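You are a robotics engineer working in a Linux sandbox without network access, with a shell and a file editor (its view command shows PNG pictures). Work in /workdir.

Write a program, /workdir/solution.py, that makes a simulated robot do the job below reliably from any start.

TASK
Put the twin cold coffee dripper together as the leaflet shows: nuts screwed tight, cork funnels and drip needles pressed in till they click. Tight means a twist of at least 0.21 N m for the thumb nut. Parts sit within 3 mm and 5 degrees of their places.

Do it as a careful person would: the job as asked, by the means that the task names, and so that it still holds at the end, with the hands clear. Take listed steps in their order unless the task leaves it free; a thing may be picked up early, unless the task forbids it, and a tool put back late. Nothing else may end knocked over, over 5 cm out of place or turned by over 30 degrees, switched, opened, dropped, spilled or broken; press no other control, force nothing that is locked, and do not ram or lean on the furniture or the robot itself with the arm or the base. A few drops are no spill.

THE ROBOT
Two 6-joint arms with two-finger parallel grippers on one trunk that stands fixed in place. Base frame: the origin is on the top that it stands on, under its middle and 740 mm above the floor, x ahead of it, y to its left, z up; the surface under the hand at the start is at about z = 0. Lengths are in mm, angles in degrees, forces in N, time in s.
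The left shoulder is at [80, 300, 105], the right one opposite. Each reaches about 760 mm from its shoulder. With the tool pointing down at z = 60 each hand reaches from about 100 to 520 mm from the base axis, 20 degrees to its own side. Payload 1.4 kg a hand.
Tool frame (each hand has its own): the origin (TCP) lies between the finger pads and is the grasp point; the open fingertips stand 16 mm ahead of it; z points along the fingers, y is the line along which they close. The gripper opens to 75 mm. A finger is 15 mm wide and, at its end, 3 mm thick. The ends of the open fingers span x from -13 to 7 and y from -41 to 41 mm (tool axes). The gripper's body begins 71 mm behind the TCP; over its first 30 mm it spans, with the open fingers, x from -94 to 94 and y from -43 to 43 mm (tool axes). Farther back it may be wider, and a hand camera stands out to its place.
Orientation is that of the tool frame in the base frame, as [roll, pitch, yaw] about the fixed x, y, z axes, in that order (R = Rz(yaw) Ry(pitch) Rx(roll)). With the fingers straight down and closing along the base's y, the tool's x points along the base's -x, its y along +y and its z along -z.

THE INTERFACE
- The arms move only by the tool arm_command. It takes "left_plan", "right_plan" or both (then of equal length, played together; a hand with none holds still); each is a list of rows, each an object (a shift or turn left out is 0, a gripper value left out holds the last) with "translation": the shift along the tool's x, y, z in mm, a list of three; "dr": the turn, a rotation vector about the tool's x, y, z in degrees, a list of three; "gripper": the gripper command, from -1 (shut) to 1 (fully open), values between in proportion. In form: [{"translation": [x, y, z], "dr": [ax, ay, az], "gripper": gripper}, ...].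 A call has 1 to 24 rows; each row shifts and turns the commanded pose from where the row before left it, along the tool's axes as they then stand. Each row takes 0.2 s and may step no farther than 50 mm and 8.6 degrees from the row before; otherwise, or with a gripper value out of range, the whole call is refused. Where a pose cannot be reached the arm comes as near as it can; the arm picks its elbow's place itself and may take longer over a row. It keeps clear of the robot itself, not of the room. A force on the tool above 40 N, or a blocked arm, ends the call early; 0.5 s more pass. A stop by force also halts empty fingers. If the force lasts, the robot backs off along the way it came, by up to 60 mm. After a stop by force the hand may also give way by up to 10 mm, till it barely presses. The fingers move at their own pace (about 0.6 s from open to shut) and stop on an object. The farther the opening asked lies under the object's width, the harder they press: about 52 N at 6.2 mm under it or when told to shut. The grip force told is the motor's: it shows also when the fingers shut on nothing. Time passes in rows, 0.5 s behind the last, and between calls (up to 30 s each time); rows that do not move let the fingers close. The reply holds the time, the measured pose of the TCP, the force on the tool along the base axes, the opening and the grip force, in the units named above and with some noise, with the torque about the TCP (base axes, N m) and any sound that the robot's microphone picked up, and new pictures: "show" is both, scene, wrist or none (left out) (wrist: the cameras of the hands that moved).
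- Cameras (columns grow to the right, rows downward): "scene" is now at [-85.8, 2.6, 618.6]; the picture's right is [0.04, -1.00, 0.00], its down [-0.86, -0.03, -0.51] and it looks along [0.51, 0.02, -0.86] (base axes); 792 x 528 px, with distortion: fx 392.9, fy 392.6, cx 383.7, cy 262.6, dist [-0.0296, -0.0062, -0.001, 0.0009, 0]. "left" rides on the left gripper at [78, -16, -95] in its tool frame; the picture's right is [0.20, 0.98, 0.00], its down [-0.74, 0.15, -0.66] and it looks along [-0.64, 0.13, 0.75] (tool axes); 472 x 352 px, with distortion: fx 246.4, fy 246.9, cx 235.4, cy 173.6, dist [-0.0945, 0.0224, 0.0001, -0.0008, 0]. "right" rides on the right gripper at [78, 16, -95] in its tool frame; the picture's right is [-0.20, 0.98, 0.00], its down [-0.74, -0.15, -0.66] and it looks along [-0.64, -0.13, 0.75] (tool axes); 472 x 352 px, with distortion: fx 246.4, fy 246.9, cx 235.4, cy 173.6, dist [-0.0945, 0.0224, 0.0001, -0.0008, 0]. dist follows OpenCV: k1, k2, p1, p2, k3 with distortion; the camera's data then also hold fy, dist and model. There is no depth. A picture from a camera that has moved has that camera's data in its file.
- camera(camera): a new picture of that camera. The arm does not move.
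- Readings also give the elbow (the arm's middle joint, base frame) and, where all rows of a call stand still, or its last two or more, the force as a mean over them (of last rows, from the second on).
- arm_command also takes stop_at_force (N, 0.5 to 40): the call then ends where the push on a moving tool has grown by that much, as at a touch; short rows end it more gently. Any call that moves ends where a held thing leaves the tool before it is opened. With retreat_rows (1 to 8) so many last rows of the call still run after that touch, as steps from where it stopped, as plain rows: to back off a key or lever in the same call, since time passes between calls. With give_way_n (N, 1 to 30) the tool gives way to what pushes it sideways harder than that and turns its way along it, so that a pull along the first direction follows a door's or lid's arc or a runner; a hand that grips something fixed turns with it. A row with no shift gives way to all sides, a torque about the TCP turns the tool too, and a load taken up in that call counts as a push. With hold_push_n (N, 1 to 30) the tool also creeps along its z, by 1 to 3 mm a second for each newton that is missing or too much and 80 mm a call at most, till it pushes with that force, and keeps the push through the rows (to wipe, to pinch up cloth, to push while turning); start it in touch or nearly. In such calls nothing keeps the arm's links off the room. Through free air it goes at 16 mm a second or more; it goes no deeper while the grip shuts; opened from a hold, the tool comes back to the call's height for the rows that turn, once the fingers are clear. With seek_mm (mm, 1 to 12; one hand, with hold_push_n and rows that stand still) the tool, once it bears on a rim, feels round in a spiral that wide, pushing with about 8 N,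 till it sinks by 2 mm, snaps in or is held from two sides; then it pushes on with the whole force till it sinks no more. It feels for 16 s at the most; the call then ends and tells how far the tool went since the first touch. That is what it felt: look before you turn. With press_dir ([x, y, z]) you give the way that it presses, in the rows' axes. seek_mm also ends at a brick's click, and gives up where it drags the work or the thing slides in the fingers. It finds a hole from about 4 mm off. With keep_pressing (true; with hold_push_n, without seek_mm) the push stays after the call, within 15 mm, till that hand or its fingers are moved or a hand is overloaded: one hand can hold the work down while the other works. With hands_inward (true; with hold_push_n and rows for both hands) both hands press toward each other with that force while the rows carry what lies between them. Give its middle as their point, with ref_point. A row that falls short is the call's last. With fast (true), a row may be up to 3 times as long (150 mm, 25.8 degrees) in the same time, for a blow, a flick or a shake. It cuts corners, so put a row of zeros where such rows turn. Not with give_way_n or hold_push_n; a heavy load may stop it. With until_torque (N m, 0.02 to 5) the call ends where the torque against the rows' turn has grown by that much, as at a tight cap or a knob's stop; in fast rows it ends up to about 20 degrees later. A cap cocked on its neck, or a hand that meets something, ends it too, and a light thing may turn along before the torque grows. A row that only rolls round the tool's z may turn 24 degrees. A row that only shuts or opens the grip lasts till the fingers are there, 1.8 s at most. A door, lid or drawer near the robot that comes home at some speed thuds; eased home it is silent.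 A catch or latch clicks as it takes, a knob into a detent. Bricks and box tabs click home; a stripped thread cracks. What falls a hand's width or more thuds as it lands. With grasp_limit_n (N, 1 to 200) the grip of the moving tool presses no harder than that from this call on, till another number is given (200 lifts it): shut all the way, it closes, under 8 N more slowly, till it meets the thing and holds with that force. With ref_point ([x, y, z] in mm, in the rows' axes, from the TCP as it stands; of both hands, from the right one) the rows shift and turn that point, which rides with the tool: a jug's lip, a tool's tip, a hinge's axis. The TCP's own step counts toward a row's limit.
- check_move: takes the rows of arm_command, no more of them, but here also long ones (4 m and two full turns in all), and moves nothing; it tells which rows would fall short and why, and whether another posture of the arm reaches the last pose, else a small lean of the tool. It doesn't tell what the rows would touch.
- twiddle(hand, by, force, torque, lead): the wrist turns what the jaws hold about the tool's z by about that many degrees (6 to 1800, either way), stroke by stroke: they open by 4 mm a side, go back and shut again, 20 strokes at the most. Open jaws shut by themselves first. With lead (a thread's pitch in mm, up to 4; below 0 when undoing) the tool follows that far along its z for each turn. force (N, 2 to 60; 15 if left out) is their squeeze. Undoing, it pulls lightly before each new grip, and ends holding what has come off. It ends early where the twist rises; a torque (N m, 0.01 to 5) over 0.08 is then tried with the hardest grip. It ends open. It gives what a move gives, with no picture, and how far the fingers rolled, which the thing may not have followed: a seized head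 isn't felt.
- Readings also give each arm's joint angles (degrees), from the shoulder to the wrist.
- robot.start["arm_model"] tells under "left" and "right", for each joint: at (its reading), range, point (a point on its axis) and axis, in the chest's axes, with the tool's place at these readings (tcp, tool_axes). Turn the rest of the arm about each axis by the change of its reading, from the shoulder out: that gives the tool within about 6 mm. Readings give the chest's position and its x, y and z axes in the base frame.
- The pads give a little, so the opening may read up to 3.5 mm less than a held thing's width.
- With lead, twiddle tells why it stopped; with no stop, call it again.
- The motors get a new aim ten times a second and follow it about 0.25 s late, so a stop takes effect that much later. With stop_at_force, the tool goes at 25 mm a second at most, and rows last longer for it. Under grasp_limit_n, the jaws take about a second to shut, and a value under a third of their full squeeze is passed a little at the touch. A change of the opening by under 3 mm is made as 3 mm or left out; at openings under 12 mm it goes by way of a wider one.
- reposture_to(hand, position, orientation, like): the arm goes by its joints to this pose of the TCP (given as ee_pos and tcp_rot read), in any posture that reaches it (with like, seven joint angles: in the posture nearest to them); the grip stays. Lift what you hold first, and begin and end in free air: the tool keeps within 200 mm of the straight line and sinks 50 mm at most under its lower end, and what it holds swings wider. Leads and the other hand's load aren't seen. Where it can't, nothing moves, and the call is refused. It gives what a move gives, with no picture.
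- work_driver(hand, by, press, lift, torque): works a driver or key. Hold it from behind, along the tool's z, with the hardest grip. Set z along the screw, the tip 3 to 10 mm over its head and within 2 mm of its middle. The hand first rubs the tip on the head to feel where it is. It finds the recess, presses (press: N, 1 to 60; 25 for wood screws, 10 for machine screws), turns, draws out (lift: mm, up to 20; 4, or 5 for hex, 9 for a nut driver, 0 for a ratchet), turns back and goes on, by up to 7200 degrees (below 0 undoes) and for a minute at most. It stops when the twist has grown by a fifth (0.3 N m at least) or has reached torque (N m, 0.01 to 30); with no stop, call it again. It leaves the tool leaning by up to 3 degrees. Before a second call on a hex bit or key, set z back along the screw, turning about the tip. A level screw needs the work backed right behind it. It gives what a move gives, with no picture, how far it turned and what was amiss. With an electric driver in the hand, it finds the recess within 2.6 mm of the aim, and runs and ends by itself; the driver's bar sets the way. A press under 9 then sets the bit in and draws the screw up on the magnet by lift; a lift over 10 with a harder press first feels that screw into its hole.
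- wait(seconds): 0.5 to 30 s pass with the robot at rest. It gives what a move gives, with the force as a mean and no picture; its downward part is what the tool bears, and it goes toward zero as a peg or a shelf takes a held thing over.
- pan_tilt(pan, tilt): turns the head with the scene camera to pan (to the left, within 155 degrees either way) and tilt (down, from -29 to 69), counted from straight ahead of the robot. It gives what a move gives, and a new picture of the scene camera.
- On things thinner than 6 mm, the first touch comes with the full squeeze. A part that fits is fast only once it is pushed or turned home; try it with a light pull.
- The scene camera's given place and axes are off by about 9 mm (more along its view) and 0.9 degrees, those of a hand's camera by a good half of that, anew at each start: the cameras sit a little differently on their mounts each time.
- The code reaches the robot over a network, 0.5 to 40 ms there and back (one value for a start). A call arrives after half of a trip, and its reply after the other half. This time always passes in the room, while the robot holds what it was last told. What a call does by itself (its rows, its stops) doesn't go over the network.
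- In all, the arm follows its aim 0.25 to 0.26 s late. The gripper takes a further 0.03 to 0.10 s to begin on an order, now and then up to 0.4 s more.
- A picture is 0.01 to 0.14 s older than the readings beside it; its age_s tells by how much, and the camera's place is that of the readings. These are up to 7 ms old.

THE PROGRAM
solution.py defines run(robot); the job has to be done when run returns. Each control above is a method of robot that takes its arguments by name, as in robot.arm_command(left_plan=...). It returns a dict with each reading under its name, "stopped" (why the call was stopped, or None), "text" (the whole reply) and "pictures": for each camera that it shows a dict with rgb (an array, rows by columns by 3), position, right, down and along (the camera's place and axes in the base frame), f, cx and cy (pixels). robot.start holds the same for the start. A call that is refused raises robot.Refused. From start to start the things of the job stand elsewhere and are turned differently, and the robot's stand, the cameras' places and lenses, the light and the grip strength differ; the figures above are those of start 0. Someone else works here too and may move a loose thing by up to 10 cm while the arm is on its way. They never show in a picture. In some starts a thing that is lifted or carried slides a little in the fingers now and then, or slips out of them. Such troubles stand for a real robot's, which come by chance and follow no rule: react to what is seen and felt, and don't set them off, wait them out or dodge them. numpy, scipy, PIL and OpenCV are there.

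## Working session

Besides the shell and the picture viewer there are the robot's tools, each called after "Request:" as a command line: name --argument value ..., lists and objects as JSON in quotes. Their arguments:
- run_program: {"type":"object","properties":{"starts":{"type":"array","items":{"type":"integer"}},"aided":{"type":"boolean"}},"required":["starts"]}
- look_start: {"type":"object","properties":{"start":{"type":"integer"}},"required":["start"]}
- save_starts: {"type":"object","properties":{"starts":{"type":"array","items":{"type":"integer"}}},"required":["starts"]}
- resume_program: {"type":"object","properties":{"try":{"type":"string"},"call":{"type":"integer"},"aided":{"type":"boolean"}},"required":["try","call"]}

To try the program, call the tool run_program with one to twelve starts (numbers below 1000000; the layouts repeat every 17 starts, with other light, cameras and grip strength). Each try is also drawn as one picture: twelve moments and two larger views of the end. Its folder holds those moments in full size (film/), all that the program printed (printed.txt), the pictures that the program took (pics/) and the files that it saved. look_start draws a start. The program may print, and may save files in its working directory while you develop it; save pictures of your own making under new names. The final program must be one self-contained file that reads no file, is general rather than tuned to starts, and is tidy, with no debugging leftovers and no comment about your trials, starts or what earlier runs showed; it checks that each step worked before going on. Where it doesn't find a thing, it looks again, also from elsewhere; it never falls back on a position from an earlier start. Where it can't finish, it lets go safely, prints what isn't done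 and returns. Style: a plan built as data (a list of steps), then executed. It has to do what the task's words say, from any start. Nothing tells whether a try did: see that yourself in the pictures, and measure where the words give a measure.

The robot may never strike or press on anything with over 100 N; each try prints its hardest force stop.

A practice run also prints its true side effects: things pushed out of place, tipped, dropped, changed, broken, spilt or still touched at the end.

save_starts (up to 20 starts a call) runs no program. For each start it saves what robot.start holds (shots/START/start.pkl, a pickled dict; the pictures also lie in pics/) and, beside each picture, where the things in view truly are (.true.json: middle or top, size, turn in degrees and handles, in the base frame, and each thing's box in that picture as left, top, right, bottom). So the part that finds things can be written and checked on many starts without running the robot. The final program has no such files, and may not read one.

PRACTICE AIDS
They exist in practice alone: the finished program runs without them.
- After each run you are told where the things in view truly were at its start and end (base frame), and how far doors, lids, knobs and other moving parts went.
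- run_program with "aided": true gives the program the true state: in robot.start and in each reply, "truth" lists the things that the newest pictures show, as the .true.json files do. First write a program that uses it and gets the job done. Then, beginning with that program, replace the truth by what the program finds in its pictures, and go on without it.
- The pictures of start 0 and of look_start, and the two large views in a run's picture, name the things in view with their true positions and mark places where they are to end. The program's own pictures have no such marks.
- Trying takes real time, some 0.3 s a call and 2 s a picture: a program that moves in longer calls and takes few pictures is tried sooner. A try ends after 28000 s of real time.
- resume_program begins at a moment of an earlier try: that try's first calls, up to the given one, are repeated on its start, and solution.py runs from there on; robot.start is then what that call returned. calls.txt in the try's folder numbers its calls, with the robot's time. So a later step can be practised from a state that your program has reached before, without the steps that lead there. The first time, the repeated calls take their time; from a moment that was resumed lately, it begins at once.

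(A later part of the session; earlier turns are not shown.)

```bash
cd /workdir; cat src/c_vision.py
```

```text
# ---------------------------------------------------------------------------
# Pictures, and fitting the edges of known shapes to them
# ---------------------------------------------------------------------------
class View:
    """One picture with the pose of the camera that took it, and what carried that camera."""

    def __init__(self, picture, carrier=None):
        self.rgb, self.carrier = picture["rgb"], carrier
        self.pose = shift(*picture["position"])
        self.pose[:3, :3] = Rotation.from_matrix(np.c_[picture["right"], picture["down"], picture["along"]]).as_matrix()
        self.reading = self.pose  # what the carrier needs to tell where its camera was
        self.focal = np.array([picture["f"], picture.get("fy", picture["f"])])
        self.centre = np.array([picture["cx"], picture["cy"]])
        self.distortion = np.asarray(picture.get("dist", np.zeros(5)), float)
        self.masked = np.zeros(self.rgb.shape[:2], np.uint8)
        self.screen = np.zeros(4)  # a plane in the camera's frame, in front of which nothing is masked
        image = cv2.GaussianBlur(self.rgb.astype(np.float32), (0, 0), 0.6)
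        self.take_edges(image, 10 / np.sqrt(cv2.GaussianBlur(image, (0, 0), 1.5) + 8))

    def take_edges(self, image, gain):
        """The gain evens out the picture's grain between light and shade."""
        self.gradient, self.gain = [cv2.Sobel(image, -1, dx, 1 - dx) / 8 for dx in (1, 0)], gain
        gx, gy = (gradient * gain for gradient in self.gradient)
        tensor = np.dstack([(gx * gx - gy * gy).mean(2), (2 * gx * gy).mean(2)])
        self.grain = tensor / (norm(tensor, axis=2, keepdims=True) + 4)  # edge directions, by twice their angle

    def suited_to(self, kind):
        """This view, or for a glass vessel one whose edges are mostly those of its tint."""
        if not SHAPES[kind].clear:
            return self
        levels, view = 20 * np.sqrt(self.rgb.astype(np.float32) + 8), copy(self)
        light = cv2.GaussianBlur(levels.mean(2), (0, 0), 0.6)
        if kind == "flask":
            green = cv2.GaussianBlur(levels @ np.float32([-0.5, 1, -0.5]), (0, 0), 1.0)
            image = np.dstack([8 * cv2.GaussianBlur(np.clip(green - np.median(green), -4, 7), (0, 0), 1.2), 0.5 * light])
        else:
            image = np.dstack([cv2.GaussianBlur(levels @ np.float32([-1, 0, 1]), (0, 0), 0.8), 0.3 * light])
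        view.take_edges(image, np.ones_like(image))
        return view

    @property
    def eye(self):
        return self.pose[:3, 3]

    def steepness(self, point):
        return (self.eye - point)[2] / norm(self.eye - point)

    def to_pixels(self, local):
        flat = local[..., :2] / np.maximum(local[..., 2:], 1e-3)
        x, y = flat[..., 0], flat[..., 1]
        r2 = np.minimum(x * x + y * y, 3)
        k1, k2, p1, p2 = self.distortion[:4]
        gain = 1 + r2 * (k1 + r2 * k2)
        bent = [x * gain + 2 * p1 * x * y + p2 * (r2 + 2 * x * x), y * gain + p1 * (r2 + 2 * y * y) + 2 * p2 * x * y]
        return np.stack(bent, -1) * self.focal + self.centre

    def project(self, points):
        return self.to_pixels(apply(inv(self.pose), points))

    def on_level(self, pixels, z):
        """Where the rays through the pixels meet a level plane; NaN where they do not."""
        matrix = np.array([[self.focal[0], 0, self.centre[0]], [0, self.focal[1], self.centre[1]], [0, 0, 1]])
        flat = cv2.undistortPoints(np.asarray(pixels, float).reshape(-1, 1, 2), matrix, self.distortion)[:, 0]
        rays = np.c_[flat, np.ones(len(flat))] @ self.pose[:3, :3].T
        return self.eye + rays * ((z - self.eye[2]) / np.where(rays[:, 2] < -0.1, rays[:, 2], np.nan))[:, None]

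    def pixel_grid(self, step):
        rows, columns = self.masked.shape
        return np.stack(np.meshgrid(np.arange(4, columns - 4, step), np.arange(4, rows - 4, step)), -1).reshape(-1, 2)

    def colours(self, things):
        """Lightness, red over green and green over blue as logarithms, counted from the table's own colour."""
        red, green, blue = cv2.split(np.log(cv2.GaussianBlur(self.rgb.astype(np.float32), (0, 0), 0.8) + 6))
        colours = np.dstack([(red + green + blue) / 3, red - green, green - blue])
        spots = self.on_level(self.pixel_grid(12), 0)
        spots = spots[on_table(spots)]
        spots = spots[self.unhidden(spots, things)]
        seen = sample(colours, self.project(spots)) if len(spots) > 20 else colours[::12, ::12].reshape(-1, 3)
        greyest = seen[np.argsort(norm(seen[:, 1:], axis=1))[:int(0.7 * len(seen))]]
        return colours - np.median(seen[norm(seen[:, 1:] - np.median(greyest[:, 1:], 0), axis=1) < 0.08], 0)

    def spots(self, points):
        """The pixels of points, and which of them fall within the picture and not on a masked part of it."""
        local = apply(inv(self.pose), points)
        pixels = self.to_pixels(local)
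        inside = (local[..., 2] > 20) & ((pixels > 3) & (pixels < np.array(self.rgb.shape[1::-1]) - 4)).all(-1)
        index = np.where(inside[..., None], pixels + 0.5, 0).astype(int)
        return pixels, inside & ((self.masked[index[..., 1], index[..., 0]] == 0) | (local @ self.screen[:3] + self.screen[3] > 0))

    def shows(self, points):
        return self.spots(points)[1]

    def unhidden(self, points, things):
        keep = self.shows(points)
        for thing in things:
            if keep.any() and thing.near_sight(points[keep], self.eye):
                keep[keep] = ~thing.hides(points[keep], self.eye)
        return keep

    def mask_balls(self, balls):
        local = apply(inv(self.pose), balls[:, :3])
        around = np.array([[np.cos(a), np.sin(a), 0] for a in np.arange(0, 2 * np.pi, 0.5)])
        for centre, radius in zip(local, balls[:, 3]):
            if centre[2] > radius + 20:
                facing = Rotation.align_vectors(centre[None], UP[None])[0].apply(around)
                self.mask_hull(apply(self.pose, centre + radius * facing), 1)

    def mask_hull(self, points, margin):
        hull = cv2.convexHull(np.clip(self.project(points), -2e4, 2e4).round().astype(np.int32))
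        cv2.fillConvexPoly(self.masked, hull, 1)
        cv2.polylines(self.masked, [hull], True, 1, 2 * margin + 1)

    def normals(self, points, directions):
        along = self.project(points + 0.2 * directions) - self.project(points)
        return along[..., ::-1] * [1, -1] / np.maximum(norm(along, axis=-1, keepdims=True), 1e-9)

    def contrast(self, pixels, normals, steps):
        """Strength of the edge across the normals at some steps along them, less what runs the other way."""
        pixels, normals = pixels[:, None], normals[:, None]
        gx, gy = (sample(image, pixels + normals * steps[:, None]) * sample(self.gain, pixels) for image in self.gradient)
        nx, ny = normals[..., :1], normals[..., 1:]
        across, along = (np.sqrt((g * g).mean(-1)) for g in (gx * nx + gy * ny, gx * ny - gy * nx))
        return across - 0.5 * along

    def edges(self, thing, pixel_spacing=3.0):
        return thing.edges(self.eye, np.clip(pixel_spacing * norm(thing.foot - self.eye) / self.focal[0], 1.0, 12.0))

    def visible_edges(self, thing, others, pixel_spacing=3.0):
        points, directions = self.edges(thing, pixel_spacing)
        keep = self.unhidden(points, [other for other in others if other is not thing])
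        return points[keep], directions[keep]

    def nearest_edges(self, points, normals, reach):
        """Offsets in pixels from the points to the nearest strong edges, and their strengths."""
        steps = np.arange(-reach - 0.5, reach + 0.6, 0.5)
        profile = self.contrast(self.project(points), normals, steps)
        peaks = (profile[:, 1:-1] >= profile[:, :-2]) & (profile[:, 1:-1] > profile[:, 2:])
        merit = peaks * np.minimum(profile[:, 1:-1], 12) * np.exp(-((steps[1:-1] / reach) ** 2))
        best, rows = merit.argmax(1) + 1, np.arange(len(points))
        before, top, after = (profile[rows, best + k] for k in (-1, 0, 1))
        offsets = steps[best] + 0.25 * (before - after) / np.minimum(before - 2 * top + after, -1e-6)
        return np.clip(offsets, -reach, reach), np.where(merit.max(1) > 0, top, 0)

    def evidence(self, points, directions, reach):
        """Normal equations for a small motion of the points in the camera's frame."""
        if not len(points):
            return np.zeros((6, 6)), np.zeros(6)
        normals = self.normals(points, directions)
        offsets, strengths = self.nearest_edges(points, normals, reach)
        local = apply(inv(self.pose), points)
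        pixels = self.to_pixels(local)
        slope = np.stack([((self.to_pixels(local + 0.01 * axis) - pixels) * normals).sum(1) / 0.01 for axis in np.eye(3)], 1)
        jacobian = np.c_[slope, np.radians(np.cross(local, slope))]
        weights = np.clip(strengths - FAINT_EDGE, 0, 3) / 3 / (1 + (offsets / max(0.4, reach / 3)) ** 2)
        return jacobian.T @ (jacobian * weights[:, None]), jacobian.T @ (weights * offsets)

    def agreement(self, thing, others, reach=1.0):
        """Share of the thing's visible edges that the picture bears out, and how many there are."""
        points, directions = self.visible_edges(thing, others)
        if not len(points):
            return 0.0, 0
        offsets, strengths = self.nearest_edges(points, self.normals(points, directions), reach + 1)
        return float(np.mean((np.abs(offsets) < reach) & (strengths > 2 * FAINT_EDGE))), len(points)

    def alignment(self, points, normals, grain=None):
        """From -1 to 1, how well the picture's edges run across the normals at each of a stack of point sets."""
        pixels, shown = self.spots(points)
        return shown * (sample(self.grain if grain is None else grain, pixels) * doubled(normals)).sum(-1)

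    def bears_out(self, thing, others):
        """From 0 to 1, how well a thing's edges match those of the picture in place and direction."""
        points, directions = self.visible_edges(thing, others)
        if not len(points):
            return 0.0
        return max(0.0, self.alignment(points, self.normals(points, directions)).mean()) * np.sqrt(self.agreement(thing, others)[0])

    def tinting(self, thing, others):
        """From -1 to 1, along how much of a glass vessel's edges its tint grows towards its middle."""
        points, directions = self.visible_edges(thing, others)
        pixels, normals = self.project(points), self.normals(points, directions)
        inward = (normals * np.sign(((self.project(thing.middle) - pixels) * normals).sum(1, keepdims=True)))[:, None]
        across = pixels[:, None] + inward * np.arange(-3.0, 4.0)[:, None]
        slopes = np.stack([sample(gradient, across)[..., 0] for gradient in self.gradient], -1)
        return np.tanh((slopes * inward).sum((1, 2)) / 8).sum() / max(len(points), 0.7 * len(self.edges(thing)[0]))

    def support(self, thing, others):
        """How many more points of a thing's edges the picture speaks for than against, allowing them a pixel's play."""
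        points, directions = self.visible_edges(thing, others)
        normals, pixels = self.normals(points, directions), self.project(points)
        best = np.max([(sample(self.grain, pixels + step * normals) * doubled(normals)).sum(-1) for step in (-1.2, 0, 1.2)], 0)
        return (np.clip(1.3 * best, -0.3, 1) - 0.4).sum()

    def rate(self, points, directions, frame, steps, blur):
        """How well edge points lie on the blurred edges of the picture after each of some steps for nudge() in a frame."""
        grain = cv2.GaussianBlur(self.grain * ((self.masked == 0) | (blur < 1.2))[..., None], (0, 0), blur)
        normals, local, rates = self.normals(points, directions), apply(inv(frame), points), []
        for some in np.array_split(steps, len(steps) // 200 + 1):
            turns = frame[:3, :3] @ Rotation.from_rotvec(some[:, 3:], degrees=True).as_matrix()
            moved = local @ turns.transpose(0, 2, 1) + apply(frame, some[:, :3])[:, None]
            rates.append(self.alignment(moved, normals, grain).sum(1))
        return np.concatenate(rates)


FAINT_EDGE = 0.7


def doubled(normals):
    return np.c_[normals[:, 0] ** 2 - normals[:, 1] ** 2, 2 * normals[:, 0] * normals[:, 1]]


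def on_table(points):
    """Which points are over the part of the table that the arms can reach."""
    with np.errstate(invalid="ignore"):
        return (points[..., 0] > -70) & (points[..., 0] < 780) & (np.abs(points[..., 1]) < 820)


def sample(image, pixels):
    flat = np.ascontiguousarray(pixels, np.float32).reshape(-1, 2)
    padded = np.resize(flat, (len(flat) // 1024 + 1, 1024, 2))
    values = cv2.remap(image, padded, None, cv2.INTER_LINEAR, borderMode=cv2.BORDER_REPLICATE)
    return values.reshape(padded.shape[0] * 1024, -1)[:len(flat)].reshape(pixels.shape[:-1] + image.shape[2:])


def adjust(pairs, others, assign, spread, reaches, start=None):
    """Fit parameters so that things lie on their edges in the pictures.

    pairs lists (view, thing); assign(values) sets the poses of both from the parameters,
    whose prior is zero with the given spread. Returns their values.
    """
    spread = np.asarray(spread, float)
    values = np.zeros(len(spread)) if start is None else np.array(start, float)

    def relative(trial):
        assign(trial)
        return inv([view.pose for view, thing in pairs]) @ [thing.pose for view, thing in pairs]

    for reach in reaches:
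        back = inv(relative(values))
        motions = np.array([relative(values + 1e-3 * unit) @ back for unit in np.eye(len(values))])
        spin = np.degrees(motions[..., [2, 0, 1], [1, 2, 0]] - motions[..., [1, 2, 0], [2, 0, 1]]) / 2
        slopes = np.concatenate([motions[..., :3, 3], spin], -1) / 1e-3
        assign(values)
        matrix, vector = np.diag(spread ** -2), -values * spread ** -2
        for k, (view, thing) in enumerate(pairs):
            information, pull = view.evidence(*view.visible_edges(thing, others), reach)
            matrix += slopes[:, k] @ information @ slopes[:, k].T
            vector += slopes[:, k] @ pull
        values = values + np.linalg.solve(matrix, vector)
    assign(values)
    return values


def best_step(views, things, others, frame, spread):
    """Search, from blurred to sharp, for the nudge() in a frame that puts the things' edges on those of the pictures."""
    edges = [np.vstack([np.hstack(view.visible_edges(thing, others, 5)) for thing in things]) for view in views]
    edges = [lines[::len(lines) // 350 + 1] for lines in edges]
    random, count = np.random.default_rng(0), min(2500, 12 ** np.count_nonzero(spread))
    steps = random.normal(size=(count, 6)) * spread
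    for blur in (5, 4, 3, 2, 1.5, 1):
        rates = sum(view.rate(lines[:, :3], lines[:, 3:], frame, steps, blur) for view, lines in zip(views, edges))
        best = steps[np.argsort(-rates)[:10 + count // 100]]
        scatter = random.normal(size=(count // 4 + 30, len(best))) @ (best - best.mean(0)) * 0.6 / np.sqrt(len(best))
        jitter = random.normal(size=scatter.shape) * spread * 0.02 * blur
        steps = np.vstack([best, best[random.integers(len(best), size=len(scatter))] + scatter + jitter])
    return best[0] * (rates.max() > 0)


def align(views, things, others, frame, spread, reaches=(3, 2, 1.5, 1.5), search=False):
    """Move things together onto their edges. The spread is that of shifts and turns in a frame; the step made there is returned."""
    poses, spread = [thing.pose for thing in things], np.asarray(spread, float)

    def assign(step):
        for thing, pose in zip(things, poses):
            thing.pose = frame @ nudge(step) @ inv(frame) @ pose

    start = best_step(views, things, others, frame, spread) if search else None
    return adjust([(view, thing) for view in views for thing in things], others, assign, np.maximum(spread, 1e-3), reaches, start)
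```

```bash
cd /workdir; cat src/j_job.py
```

```text
# ---------------------------------------------------------------------------
# Handling the parts
# ---------------------------------------------------------------------------
HOVER = 10.0  # height over a rim from which the hand looks before it goes in
PRESSING_FORCES = (19, 19, 19, 19, 22, 22, 22, 26, 26, 26, 30, 30)  # N, one after the other
PRELOAD = 12.0  # N with which a press begins
PRELOAD_LEAD = 66.0  # by which the aim may lead for that; the robot stops an arm that trails by much more
AT_EASE = (-1.2, 0.0, -6.0)  # the aim at which the hand neither lifts nor drags a part that it has pressed in
THREAD_TURNS, THREAD_PITCH = 6.0, 1.0
TIGHT_TWIST = 0.30  # N m; safely over what is asked, and under that at which the fingers slip
LEAST_TWIST = 0.25  # as the mean of many readings, where the fingers do slip


def spiral(count):
    """Offsets along and across the camera's view that cover ever more ground around the middle."""
    return [np.sqrt(k) * np.array([1.4 * np.cos(2.4 * k), 0.8 * np.sin(2.4 * k), 0]) for k in range(count)]


def looks_seated(thing, off):
    """Whether a part that seems to be off its place by a shift and a turn may still be in it; it cannot be too low."""
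    return norm(off[:2]) < 5 and off[2] < 3.5 and norm(off[3:5]) < (3.5 if thing.shape.height > 50 else 6)


class Job(Workplace):
    """The steps of the plan."""

    def __init__(self, robot):
        super().__init__(robot)
        self.way_out = []  # postures that lead back up from where the hand has gone down
        self.turned = {}  # degrees by which each nut has been screwed down
        self.slides = []  # a part for each time that it has seemed to slide
        self.fastened = set()  # the parts that have clicked or are tight

    # -- places ---------------------------------------------------------------

    def seat_pose(self, step):
        return self.world.seat(*step.key)

    def beside(self, step):
        return [thing for (kind, place), thing in self.world.fitted.items() if kind in SEATS[step.kind].beside and place * step.place >= 0]

    def seat_berth(self, step):
        seat, world = SEATS[step.kind], self.world
        assembly = [world.base, *world.fitted.values()]
        obstacles = [thing for thing in world.things if thing.kind != step.kind or thing in assembly]
        return Berth(step.kind, HOLDS[step.kind], raised(self.seat_pose(step), seat.stop), seat.rims[0] + HOVER - seat.stop,
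                     obstacles, world.clutter, self.beside(step), assembly)

    def sources(self, kind):
        """Berths of the parts that are still to be fitted; of one alone, if that is astray."""
        world, berths = self.world, []
        loose = [thing for thing in world.of_kind(kind) if thing not in world.fitted.values()]
        for thing in [thing for thing in loose if world.astray(thing)][:1] or loose:
            hold, surface = hold_for(kind, thing.pose), apply(thing.pose, thing.shape.surface)
            touching = [other for other in world.things if other is not thing and other.distance(surface).min() < 3]
            lift = max(hold.lift, (SEATS[kind].rims[0] + HOVER) * world.on_base(thing))
            berths.append(Berth(kind, hold, thing.pose, lift, world.things, world.clutter, [thing] + touching))
        return berths

    def free_spots(self, kind, hold, tilt):
        """Berths where a part can be left on the bare table, the roomiest first; the shelf goes back on its rest."""
        world = self.world
        obstacles = [thing for thing in world.things if thing is not self.arm.load]
        if tilt:
            stances = [resting(kind, tilt, yaw) for yaw in range(0, 360 if tilt < 180 else 1, 45)]
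        else:
            stances = [turn(Z, yaw_of(world.base.pose) + yaw) for yaw in {"leg": (0, 90), "needle": (), "shelf": ()}.get(kind, (0,))]
            for rest in world.of_kind("shelf rest") if kind == "shelf" else ():
                yield Berth(kind, hold, raised(rest.pose, rest.shape.height), hold.lift, obstacles, world.clutter, [rest], [rest])
        places = np.array([(x, y, 0) for x in range(140, 500, 20) for y in range(-600, 601, 20)], float)
        room = np.min([thing.distance(places + 10 * UP) for thing in obstacles + ROBOT_BODY + [world.clutter]], 0)
        room[~world.near_base(places, 380)] = 0
        while room.max() > 50:
            place = places[room.argmax()]
            room[norm(places - place, axis=1) < 50] = 0
            for stance in stances:
                yield Berth(kind, hold, shift(*place) @ stance, hold.lift, obstacles, world.clutter, mates=[])

    # -- going down to a berth and back up --------------------------------------

    def descend(self, way):
        """From the top of a way up to where it becomes straight, and a picture from there."""
        self.way_out = within_range(way)
        return self.arm.view(self.arm.follow(way[:-SLANT_STEPS - 2:-1], rest=2, show="wrist"))

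    def mark_way_out(self, berth, grasp):
        """Leave by the way up from a berth rather than by the way the hand came, if the arm reaches all along it."""
        way = berth.way_up(self.arm, grasp)
        if not np.isnan(way).any():
            self.way_out = way

    def leave(self):
        """Back up to the height for travelling, and a picture from there."""
        arm, way = self.arm, self.way_out
        self.way_out = []
        nearest = norm(arm.tool(way)[:, :3, 3] - arm.tool()[:3, 3], axis=1).argmin()
        return arm.view(arm.follow(way[min(nearest + 1, len(way) - 1):] + arm.bias, rest=2, show="wrist"))

    def steer(self, poses, **options):
        """Move the load through nearby poses."""
        return self.arm.glide(self.holding(np.array(poses)), **options)

    def holding(self, poses):
        arm = self.arm
        return arm.eased(poses @ inv(arm.grip), arm.hold.cant, arm.grip[:3, 3])

    def height_over(self, goal):
        return self.arm.load.foot[2] - goal[2, 3]

    # -- taking -----------------------------------------------------------------

    def fetch(self, step):
        """Take up a part in such a way that it can be brought to its place."""
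        for attempt in range(10):
            if not self.world.searched or not self.sources(step.kind):
                self.search()
            if not self.sources(step.kind):
                self.world.trust_hint(step.kind)
            sources, seat = self.sources(step.kind), self.seat_berth(step)
            if not sources:
                raise DeadEnd(f"no {step.kind} is to be found")
            carry = self.next_carry(sources, seat)
            if self.take(carry, wary=attempt < 3):
                if carry.target is seat:
                    return
                self.set_down(carry.target)
        raise Trouble(f"the {step.kind} is not where it seemed to be")

    def next_carry(self, sources, seat):
        """The way to bring a part to its seat or, if it lies awkwardly, to a handier spot first."""
        kind, hold, thing = seat.kind, sources[0].hold, sources[0].close[0]
        direct = Carry(NO_MERIT) if self.world.astray(thing) and kind != "needle" else best_carry(sources, seat, self.arms)
        if direct.merit > GOOD_MERIT:
            return direct
        options = [replace(direct, merit=direct.merit + DETOUR)] if direct.arm else []
        tilts = (0,) if thing.upright else [tilt for tilt in righting_tilts(kind) if -45 < tilt_of(thing.pose) - tilt < MOST_TURN]
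        for tilt, spot in ((tilt, spot) for tilt in tilts for spot in self.free_spots(kind, hold, tilt)):
            carry, cost = best_carry(sources, spot, self.arms, staging=True), 25 * (tilt > LYING)
            onward = self.onward_carry(spot, seat) if carry.arm else carry
            if onward.arm:
                options.append(replace(carry, merit=min(carry.merit, onward.merit - 10) - cost))
            if any(option.merit > GOOD_MERIT + DETOUR - cost - 2 * len(options) for option in options):  # ever less choosy
                break
        if not options:
            raise Trouble(f"neither hand can get at the {kind}")
        return max(options, key=lambda option: option.merit)

    def onward_carry(self, spot, seat):
        """The carry that would have to follow, were a part left at a spot."""
        tilt, stood = tilt_of(spot.pose), standing(*spot.pose[:2, 3], 0, yaw_of(spot.pose))
        stop = (replace(spot, pose=stood) if 0 < tilt < LYING else spot).as_source()
        if tilt < LYING or spot.kind == "needle":
            return best_carry([stop], seat, self.arms)
        risen = stood @ resting(spot.kind, max(less for less in righting_tilts(spot.kind) if less < tilt - 1), 0)
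        return best_carry([stop], replace(spot, hold=stop.hold, pose=risen), self.arms, staging=True)

    def take(self, carry, wary):
        """Take up a part; tells whether things were as expected, and it did. If wary, it checks the neighbours, and the part twice."""
        self.use(carry.arm)
        arm, world, source = self.arm, self.world, carry.source
        thing, hold = source.close[0], source.hold
        DEV("take", thing.kind, thing.foot, arm.name, carry.merit, 180 - tilt_of(carry.grasp), heading_of(thing.pose @ carry.grasp), "to", carry.target.pose[:3, 3], tilt_of(carry.target.pose))
        views = [self.go_and_look(source.way_up(arm, carry.grasp)[-1], hold.opening)]
        near = [other for other in world.things if other.kind in LOOSE_KINDS and other not in world.fitted.values()
                and other is not thing and wary and norm(other.foot - thing.foot) < 200 and views[0].steepness(other.foot) > 0.5]
        as_known = world.review(views[0], [thing] + near)
        DEV("view", "approach", views[0], [thing] + near, world.things)
        if as_known:
            views.append(self.descend(replace(source, pose=thing.pose).way_up(arm, carry.grasp)))
            as_known = world.review(views[1], [thing] * wary)
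            if not as_known:
                DEV("view", "look", views[1], [thing], world.things)
                views.append(self.leave())
        if not as_known:
            world.find_missing(views[-1])
            if thing not in world.things:
                arm.shunned.append(views[0].reading)
            return False
        if thing.kind in world.lost_kinds and correct_way_up(views, thing, world.things):
            self.leave()
            return False
        pose = pinpoint(views, thing, world.things)
        DEV("view", "look", views[1], [Thing(thing.kind, pose)], [other for other in world.things if other is not thing])
        DEV("truth", arm, Thing(thing.kind, pose))
        self.mark_way_out(replace(source, pose=pose), carry.grasp)
        tool = pose @ carry.grasp
        heights = np.linspace(source.lift, 1, int(source.lift / 10) + 2)[1:]
        arm.glide(arm.eased(np.array([raised(tool, height) for height in heights]), hold.cant, hold.pads))
        arm.settle(tool)
        self.close_on(source)
        slip = difference(inv(arm.tool()) @ pose, inv(carry.grasp), hold.pads)
        arm.load, arm.hold, arm.grip = thing, hold, nudge(slip * [1, 0, 1, 0, 1, 0], hold.pads) @ inv(carry.grasp)
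        DEV("gripped", arm.opening, slip)
        if thing.kind == "shelf" and not world.of_kind("shelf rest"):
            world.things.append(Thing("shelf rest", pose @ shift(z=-FIXTURES["shelf"][0])))
        self.check_load(self.leave(), carry.target)
        return True

    def check_load(self, view, target):
        """Make sure that the part is still between the fingers, and that it has not slid on its way to a seat."""
        arm, thing = self.arm, self.arm.load
        if abs(arm.opening - arm.hold.width) > 5:
            raise Trouble(f"the {thing.kind} has left the fingers")
        others = [other for other in self.world.things if other is not thing]
        slid, proof = find_slide(view, thing, arm.tool() @ shift(*arm.hold.pads), opaque(others))
        DEV("truth", arm, thing)
        DEV("view", "inhand", view, [slid if proof > arm.hold.proof else thing], others)
        if proof > arm.hold.proof * (1 + 0.6 * self.slides.count(thing)):  # a misleading glint would show again each time
            DEV("SLID", slid.foot - thing.foot, proof)
            self.slides.append(thing)
            thing.pose, arm.grip = slid.pose, inv(arm.tool()) @ slid.pose
            if self.world.base in target.mates and thing.kind != "needle":
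                raise Trouble(f"the {thing.kind} has slid in the fingers")

    # -- putting ----------------------------------------------------------------

    def bring(self, berth):
        """Carry the load to just above a berth. Returns its turn there, and a picture."""
        arm = self.arm
        merit, grasp = berth.best(arm, inv(arm.grip))
        DEV("bring", merit, heading_of(berth.pose @ grasp))
        if merit < NO_MERIT:
            raise Trouble(f"the {berth.kind} cannot be brought there as it is held")
        spin = grasp @ arm.grip
        self.check_load(self.go_and_look(berth.way_up(arm, grasp)[-1]), berth)
        view = self.descend(berth.way_up(arm, spin @ inv(arm.grip)))
        self.check_load(view, berth)
        return spin, view

    def set_down(self, spot):
        goal = spot.pose @ self.bring(spot)[0]
        self.poise(raised(goal, 12), 2.0)
        self.touch_down(goal, -5, 3.5)

    def put_straight_down(self):
        load, self.way_out = self.arm.load, self.arm.joints[None]
        height = apply(load.pose, load.shape.surface)[:, 2].min()
        self.touch_down(raised(load.pose, -height), height - 6, 14)

    def touch_down(self, goal, start, lag):
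        """Lower the load from a height over a pose till it lags by so much, and leave it there."""
        for height in np.arange(start, -36, -6):
            if not self.lower(goal, height, height + lag, 0):
                break
        self.let_go(shift(*(self.arm.load.foot - goal[:3, 3])[:2]) @ goal)
        self.leave()

    def put_aside(self, upright=False):
        """Set the load down on the best of the free spots, if there is any; lying only if it has to be, and may."""
        arm = self.arm
        for tilt in (0,) if upright else dict.fromkeys((0, *righting_tilts(arm.load.kind))):
            spots = list(self.free_spots(arm.load.kind, arm.hold, tilt))
            merits = [spot.best(arm, inv(arm.grip))[0] - 0.02 * norm(spot.pose[:3, 3] - arm.load.foot) for spot in spots]
            if max(merits, default=NO_MERIT) > NO_MERIT:
                return self.set_down(spots[np.argmax(merits)])

    def let_go(self, pose):
        thing, self.arm.load = self.arm.load, None
        thing.pose = pose
        self.release(self.arm.hold.opening)
        if any(abs(tilt_of(pose) - tilt) < 5 for tilt in TIPPING_TILTS.get(thing.kind, ())):
            self.world.lose(thing)

    def release(self, opening):
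        """Take the strain off the arm, then open the fingers."""
        self.arm.follow([self.arm.joints], rest=0)
        self.arm.follow([self.arm.aim], opening=opening, rest=3)
< truncated lines 270-272 >
...e so that the joints' friction acts alike."""
        arm = self.arm
        for _ in range(5):
            self.steer([raised(pose, height) for height in (5.5, 5.5, 2.5, 0)])
            error = arm.load.foot - pose[:3, 3]
            good = norm(error[:2]) < tolerance and abs(error[2]) < 3.5
            DEV("poise", error)
            if norm(error) > 20:
                arm.shunned.append(arm.joints)
                raise Trouble(f"the {arm.load.kind} has met something")
            arm.learn_bias(self.holding(pose), 0.3 if good else 0.7)
            if good:
                return

    def lower(self, goal, end, enough, shove):
        """Lower the load to a height over a pose, with a push if it sticks; tells whether it came down far enough."""
        arm, start = self.arm, self.height_over(goal)
        if start > end + 2:
            self.steer([raised(goal, height) for height in np.linspace(start, end, int((start - end) / 4) + 2)[1:]])
        if shove and self.height_over(goal) > enough:
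            DEV("shove", shove, self.height_over(goal))
            joints = arm.joints_for(self.holding(raised(goal, end + 2)))
            arm.follow([joints + arm.bias + shove * arm.give(joints, arm.grip[:3, 3])], rest=0)
        DEV("lower", difference(arm.load.pose, goal, arm.load.foot), end, enough)
        return self.height_over(goal) < enough

    def pass_rim(self, goal, rim, end, shove, allowance):
        """Try to bring the load past a rim and on down to a height; tells whether it went in, allowing for an error in its height."""
        self.poise(raised(goal, rim + 5))
        if rim - end > 6:
            if not self.lower(goal, rim - 6, rim - 3.5 + allowance, shove):
                return False
            goal = shift(*(self.arm.load.foot - goal[:3, 3]) * [0.5, 0.5, 0]) @ goal
        return self.lower(goal, end - 2, end + min(3, 0.4 * rim) + allowance, shove)

    def rise(self, goal, height):
        """Bring the load back up to a height over a pose, and take a picture from there."""
        heights = np.linspace(self.height_over(goal), height, int(abs(height - self.height_over(goal)) / 8) + 2)
        return self.arm.view(self.steer([raised(goal, height) for height in heights], rest=1, show="wrist"))

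    def fit(self, step):
        """Put a part in its place."""
        seat = SEATS[step.kind]
        if step.key in self.world.fitted:
            return
        if not self.arm.load:
            self.fetch(step)
        arm, thing, berth = self.arm, self.arm.load, self.seat_berth(step)
        spin, view = self.bring(berth)
        arm.clicked = False
        for rim, end in zip(seat.rims, [rim + HOVER for rim in seat.rims[1:]] + [seat.stop]):
            for number, offset in enumerate(spiral(seat.pecks)):
                goal = self.seat_for_arm(step, view) @ spin
                DEV("goal", offset, difference(goal, self.seat_pose(step) @ spin, goal[:3, 3]))
                goal = shift(*apply(turn(Z, heading_of(arm.tool())), offset + [seat.lead, 0, 0])) @ goal
                if self.pass_rim(goal, rim, end, seat.shove, min(0.6 * number, 1.5) * (rim < 8)):
                    break
                view = self.rise(goal, rim + HOVER)
                self.check_load(view, berth)
            else:
                raise Trouble(f"the {step.kind} does not go in")
            if end > seat.stop:
                view = arm.view()
        self.world.fitted[step.key] = thing
        self.turned[thing] = 0.0
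        if arm.clicked:
            self.fastened.add(thing)
        self.let_go(raised(self.seat_pose(step), seat.rest * (not arm.clicked)) @ spin)
        if not self.seems_seated(self.leave(), step):
            self.inspect(step)

    def seat_for_arm(self, step, view):
        """A seat in terms of the arm. The shelf hides its own, so it is taken to be off as much as the place where the shelf lay."""
        if step.kind == "shelf":
            rest = self.world.of_kind("shelf rest")[0]
            error = inv(self.world.surveyed["shelf"]) @ raised(rest.pose, rest.shape.height)
            if norm(error[:3, 3]) < 8 and abs(yaw_of(error)) < 1:
                return self.seat_pose(step) @ error
        return Sighting(self.world, view, step).seat()

    def seems_seated(self, view, step):
        """Whether one picture leaves no doubt that a part sits in its place."""
        world = self.world
        thing = world.fitted.pop(step.key)
        sighting = Sighting(world, view, step)
        world.fitted[step.key] = thing
        expected = sighting.seat() @ inv(self.seat_pose(step)) @ thing.pose
        view, others = view.suited_to(thing.kind), [seen for other, seen in sighting.copies.items() if other is not thing]
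        seated, astray = thing.close_up(expected), thing.close_up(expected)
        align([view], [seated], others, expected, [1.5, 1.5, 1.5, 0.7, 0.7, 0], search=True)
        off = align([view], [astray], others, expected, [3, 3, 4, 4, 4, 0], search=True)
        match, rival = view.bears_out(seated, others), view.bears_out(astray, others)
        DEV("VERIFY", str(step), off, match, rival)
        DEV("view", "verify", view, [astray], others)
        DEV("truth", self.arm, thing)
        return match > 0.5 * sure(thing.kind) and (rival < 1.15 * match + 0.03 or looks_seated(thing, off))

    def inspect(self, step):
        """Make sure from two sides that a part sits in its place; if it does not, it counts as a loose part again."""
        world, thing = self.world, self.world.fitted[step.key]
        seen, credit = self.examine(thing)
        DEV("INSPECT", difference(seen.pose, thing.pose, thing.middle))
        if credit > 0.6 * BORNE_OUT and looks_seated(thing, difference(seen.pose, thing.pose, thing.middle)):
            return
        del world.fitted[step.key]
        self.fastened.discard(thing)
        if credit < BORNE_OUT:
            world.lose(thing)
            raise Trouble(f"the {thing.kind} is not in its place")
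        thing.pose = seen.pose
        raise Trouble(f"the {thing.kind} sits askew")

    # -- fastening --------------------------------------------------------------

    def fastening_berth(self, step):
        world, thing, seat = self.world, self.world.fitted[step.key], SEATS[step.kind]
        return Berth(step.kind, HOLDS[seat.handle or step.kind], standing(*thing.foot, yaw_of(world.base.pose)), 18,
                     world.things, world.clutter, [thing] + self.beside(step), force=seat.force)

    def approach(self, step, berth, arm, grasp):
        """Bring the hand down to a part that is in its place; returns its berth as the camera sees it."""
        self.use(arm)
        way = berth.way_up(arm, grasp)
        self.go(way[-1], berth.hold.opening)
        seen = Sighting(self.world, self.descend(way), step).seat()
        berth = replace(berth, pose=seen @ inv(self.seat_pose(step)) @ berth.pose)
        self.mark_way_out(berth, grasp)
        arm.glide([raised(berth.pose, height) @ grasp for height in (10, 5, 1)])
        arm.settle(berth.pose @ grasp)
        return berth

    def close_on(self, berth):
        arm = self.arm
        arm.follow([arm.aim], opening=0, rest=4)
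        if abs(arm.opening - berth.hold.width) > 4:
            arm.shunned.append(arm.joints)
            raise Trouble(f"the fingers did not close on the {berth.kind}")

    def press(self, step):
        """Press a part in till it clicks."""
        self.fit(step)
        thing = self.world.fitted[step.key]
        if thing in self.fastened:
            return
        berth = self.fastening_berth(step)
        hold, carry = berth.hold, best_carry([berth], berth, self.arms)
        if carry.arm is None:
            raise Trouble(f"neither hand can press the {step.kind}")
        carry.arm.clicked = False
        self.approach(step, berth, carry.arm, carry.grasp)
        DEV("stack", self, step, "open")
        if hold.width < hold.opening:
            self.close_on(berth)
        arm, start = self.arm, self.arm.joints
        DEV("stack", self, step, "shut")
        with suppress(Trouble):  # under this strain the arm may count as blocked; the click alone tells
            self.bear_down(hold.pads)
        if arm.clicked:
            self.fastened.add(thing)
            thing.pose = self.seat_pose(step)
        DEV("stack", self, step, "click")
        arm.resync(arm.joints_for(shift(*apply(turn(Z, heading_of(arm.tool())), AT_EASE)) @ arm.tool(start)))
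        DEV("stack", self, step, "relax")
        self.release(hold.opening)
        DEV("stack", self, step, "free")
        self.leave()
        if thing not in self.fastened:
            arm.shunned.append(start)
            raise Trouble(f"the {step.kind} did not click")

    def bear_down(self, point):
        """Press straight down with a point of the tool, ever harder, till something clicks."""
        arm, start = self.arm, self.arm.joints
        give, preload = arm.give(start, point), min(PRELOAD, PRELOAD_LEAD / arm.softness(start, point))
        DEV("softness", arm.name, arm.softness(start, point), 180 - tilt_of(arm.tool()), heading_of(arm.tool()))
        arm.follow([start + share * preload * give for share in (0.5, 0.5, 1)], rest=0)
        way, spin = (give @ arm.jacobian(start, point)).reshape(2, 3) @ link_poses(arm.aim, arm.side)[-1][:3, :3]
        for force in PRESSING_FORCES:
            if not arm.clicked:
                arm.command([{"dr": spin.tolist()}] * 2, hold_push_n=force, press_dir=(way / norm(way)).tolist())
                DEV("press", force, apply(arm.tool(), point) - apply(arm.tool(start), point))

    def best_stroke(self, berth):
        """The arm and the grasp for the longest clockwise stroke about a nut, and its length."""
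        turns, options = np.arange(350, -1, -10.0), []
        for rank, arm in enumerate(self.arms):
            for lean in HOLDS["nut"].leans:
                grasps = turn(Z, turns) @ HOLDS["nut"].grasp(lean)
                merits = berth.merits(arm, grasps)
                for steps in range(4, 15):
                    worst = np.min([np.roll(merits, -k) for k in range(steps + 1)], 0)
                    options.append((4 * steps + worst.max() - 6 * rank - 0.3 * abs(lean - 22), arm, grasps[worst.argmax()], 10.0 * steps))
        merit, arm, grasp, stroke = max(options, key=lambda option: option[0])
        if merit < NO_MERIT:
            raise Trouble("neither hand can turn the nut")
        DEV("stroke", arm.name, merit, 180 - tilt_of(grasp), heading_of(grasp), stroke)
        return arm, grasp, stroke

    def tighten(self, step):
        """Screw a nut down stroke by stroke, till the wrist feels that it is tight."""
        self.fit(step)
        nut, hold, berth = self.world.fitted[step.key], HOLDS["nut"], self.fastening_berth(step)
        if nut in self.fastened:
            return
        arm, grasp, stroke = self.best_stroke(berth)
        berth = self.approach(step, berth, arm, grasp)
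        seat = raised(berth.pose, -self.nut_height(nut))

        def swing(start, end, pace, opening, pause, rest):
            """Set the fingers, wait so many rows for them, and turn the hand about the nut."""
            angles = np.linspace(start, end, int(np.ceil(abs(end - start) / pace)) + 1)[1:]
            aims = arm.joints_for(raised(seat, self.nut_height(nut) - 0.5) @ turn(Z, -angles) @ grasp) + arm.bias
            arm.send([arm.aim] * pause + [*aims] + [aims[-1]] * rest, {0: opening}, fast=True)

        idle, twists, angle = [0.055], [0.0], 0.0  # idle: the twists that the joints' friction alone shows
        limit = max(self.turned[nut], 360 * THREAD_TURNS) + 400
        while nut not in self.fastened and self.turned[nut] < limit:
            if angle > stroke - 5:
                swing(angle, 0, 23, hold.opening - 6, 2, 1)
                angle = 0.0
            free = 360 * THREAD_TURNS - 120 - self.turned[nut]
            by = min(stroke - angle, free if free > 24 else 24 if twists[-1] < 0.07 else 9 if twists[-1] < 0.18 else 5)
            swing(angle, angle + by, 17, 0, 0 if angle else 3, 2)
            angle, self.turned[nut] = angle + by, self.turned[nut] + by
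            nut.pose = raised(self.seat_pose(step), self.nut_height(nut))
            if abs(arm.opening - hold.width) > 4:
                raise Trouble("the fingers lost the nut")
            if free > 24:
                idle.append(arm.twist)
            twists.append(arm.twist - np.median(idle))
            DEV("twist", self.turned[nut], twists[-1], arm.aim - arm.joints, arm.reply[f"{arm.name}_moment"], arm.opening)
            if twists[-1] > TIGHT_TWIST or np.mean(twists[-8:]) > LEAST_TWIST:
                self.fastened.add(nut)
        self.mark_way_out(replace(berth, pose=seat), turn(Z, -angle) @ grasp)
        arm.follow([arm.aim], opening=hold.opening, rest=3)
        self.leave()
        if nut not in self.fastened:
            raise Trouble("the nut does not get tight")

    def nut_height(self, nut):
        return THREAD_PITCH * max(0.0, THREAD_TURNS - self.turned[nut] / 360)

    # -- when things go wrong -----------------------------------------------------

    def recover(self):
        """Relax the arm and bring it up into free air, with whatever it still holds."""
        arm = self.arm
        arm.resync()
        if arm.load and abs(arm.opening - arm.hold.width) > 5:
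            self.world.lose(arm.load)
            arm.load = None
        if not arm.load:
            arm.follow([arm.aim], opening=min(FULL_OPENING, max(arm.opening + 16, 34)), rest=3)
        if len(self.way_out):
            self.leave()

    def start_afresh(self, step):
        """After trouble, set down what is held so as to take it anew, or see whether the step's part is still in its place."""
        self.recover()
        if self.arm.load:
            self.put_aside(upright=self.seat_berth(step).best(self.arm, inv(self.arm.grip))[0] > NO_MERIT)
        elif step.key in self.world.fitted:
            with suppress(Trouble):
                self.inspect(step)

    def attempt(self, step, tries=8):
        for number in range(1, tries + 1):
            try:
                if number > 1:
                    self.start_afresh(step)
                DEV("step", self, step)
                return getattr(self, step.action)(step)
            except Exception as trouble:
                DEV("TROUBLE", str(step), trouble, *[] if isinstance(trouble, Trouble) else ["CRASH", traceback.format_exc()])
                if number == tries or isinstance(trouble, DeadEnd):
                    raise

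    def withdraw(self):
        """Put down what is still in the hand, at worst right where it is, and get the hands clear."""
        for put_down in [self.put_aside] * 2 + [self.put_straight_down] * 3:
            with suppress(Exception):
                self.recover()
                if self.arm.load:
                    put_down()
                if not self.arm.load:
                    return self.park()
```

```bash
cd /workdir; cat dev/sight_lib.py dev/sight.py; cat dev/sight_data.py
```

```text
exec(open('/workdir/dev/st.py').read())
D=pickle.load(open('/workdir/dev/sight.pkl','rb'))
def setup(d,most=4):
    job,step=load(d['run']+'/'+d['state']);w=job.world;arm=[a for a in job.arms if a.name==d['hand']][0];hold=HOLDS[d['kind']]
    if not arm.load:
        arm.load=[t for t in w.of_kind(d['kind']) if t not in w.fitted.values()][0];arm.grip=nudge(d['slip']*[1,0,1,0,1,0],hold.pads)@inv(hold.grasp(d['lean']))
    V=[]
    for j in d['pics'][:most]:
        v=view_of(d['run'],j,job,d['w']);V.append((v,arm.tool()@arm.grip))
    return job,step,arm,V
def goal(job,step,s): p=job.seat_pose(step);return difference(s.seat(),p,p[:3,3])[:3]
import glob,re,sys,collections,numpy as np
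np.set_printoptions(precision=1,suppress=True,linewidth=200)
def nums(s): return np.array([float(x) for x in re.findall(r'-?\d+\.?\d*(?:e-?\d+)?',s)])
F=collections.defaultdict(list);D=collections.defaultdict(list)
for f in sorted(sum([glob.glob(f'/workdir/runs/{p}*/log.txt') for p in sys.argv[1:]],[])):
    first=None
    for l in open(f):
        if l.startswith('STEP'): kind=l.split()[-6]
        if l.startswith('bring'): first=None
        if l.startswith('locate'): ag=nums(l.split(']')[1])[0]
        if l.startswith('goal'):
            g=nums(l)[3:6]
            if first is None: first=g;F[kind].append((g,ag,f.split('/')[-2]))
            else: D[kind].append((g-first,ag,f.split('/')[-2]))
for name,T in(('first',F),('later-first',D)):
  for k,v in T.items():
    a=np.array([x[0] for x in v]);print(name,k,len(v),'mean',a.mean(0),'sd',a.std(0),'agree',np.percentile([x[1] for x in v],[0,10,50])*100)
    for x in sorted(v,key=lambda x:-(abs(x[0][2]) if name=='first' else np.linalg.norm(x[0])))[:3]: print('      ',*x,end='')
    print()
exec(open('/workdir/dev/st.py').read())
out=[]
for f in sorted(sum([glob.glob(f'/workdir/runs/{p}*/log.txt') for p in sys.argv[1:]],[])):
    run=f.split('/')[-2];L=open(f).read().splitlines();cur=None
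    for i,l in enumerate(L):
        if l.startswith('STEP'): kind=l.split()[-6];state=l.split()[-5]
        elif l.startswith('  #'):
            m=re.search(r' w=([\d.]+)',l)
            if m: w=float(m[1])
        elif l.startswith('take '): t=l.split(']')[1].split();hand=t[0];lean=float(t[2])
        elif l.startswith('gripped'): slip=nums(l)[1:]
        elif l.startswith('bring'): cur=None;head=nums(l)[1]
        elif l.startswith('lower') and cur: cur['low'].append(nums(l)[:3])
        elif l.startswith('VERIFY') and cur and 'true' not in cur and nums(l)[-2]>0.25:
            lo=cur['low'];cur['true']=cur['goals'][-1]+apply(turn(Z,head),cur['po']+[SEATS[kind].lead,0,0])+lo[-1]+(lo[0]*[.5,.5,0] if len(lo)>1 else 0)-UP*SEATS[kind].stop;cur['head']=head
        elif l.startswith('   truth'): tr=nums(l)
        elif l.startswith('goal') and kind in('tank','needle','lid','filter','cup') and L[i-1].startswith('   pic'):
            if cur is None: cur=dict(run=run,state=state,kind=kind,hand=hand,lean=lean,slip=slip,w=w,pics=[],goals=[],off=tr[-4:-1]);out.append(cur)
            cur['pics'].append(L[i-1].split()[1]);cur['goals'].append(nums(l)[3:6]);cur['low']=[];cur['po']=nums(l)[:3]
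pickle.dump(out,open('/workdir/dev/sight.pkl','wb'));print(len(out))
for k in('cup','filter','tank','needle','lid'):
    S=[d for d in out if d['kind']==k and 'true' in d]
    for name,i in(('zero',None),('first',0),('second',1)):
        E=np.array([apply(turn(Z,-d['head']),d['true']-(0 if i is None else d['goals'][i])) for d in S if i is None or len(d['goals'])>i])
        if len(E): print(k,name,len(E),'mean',E.mean(0),'sd',E.std(0))
```

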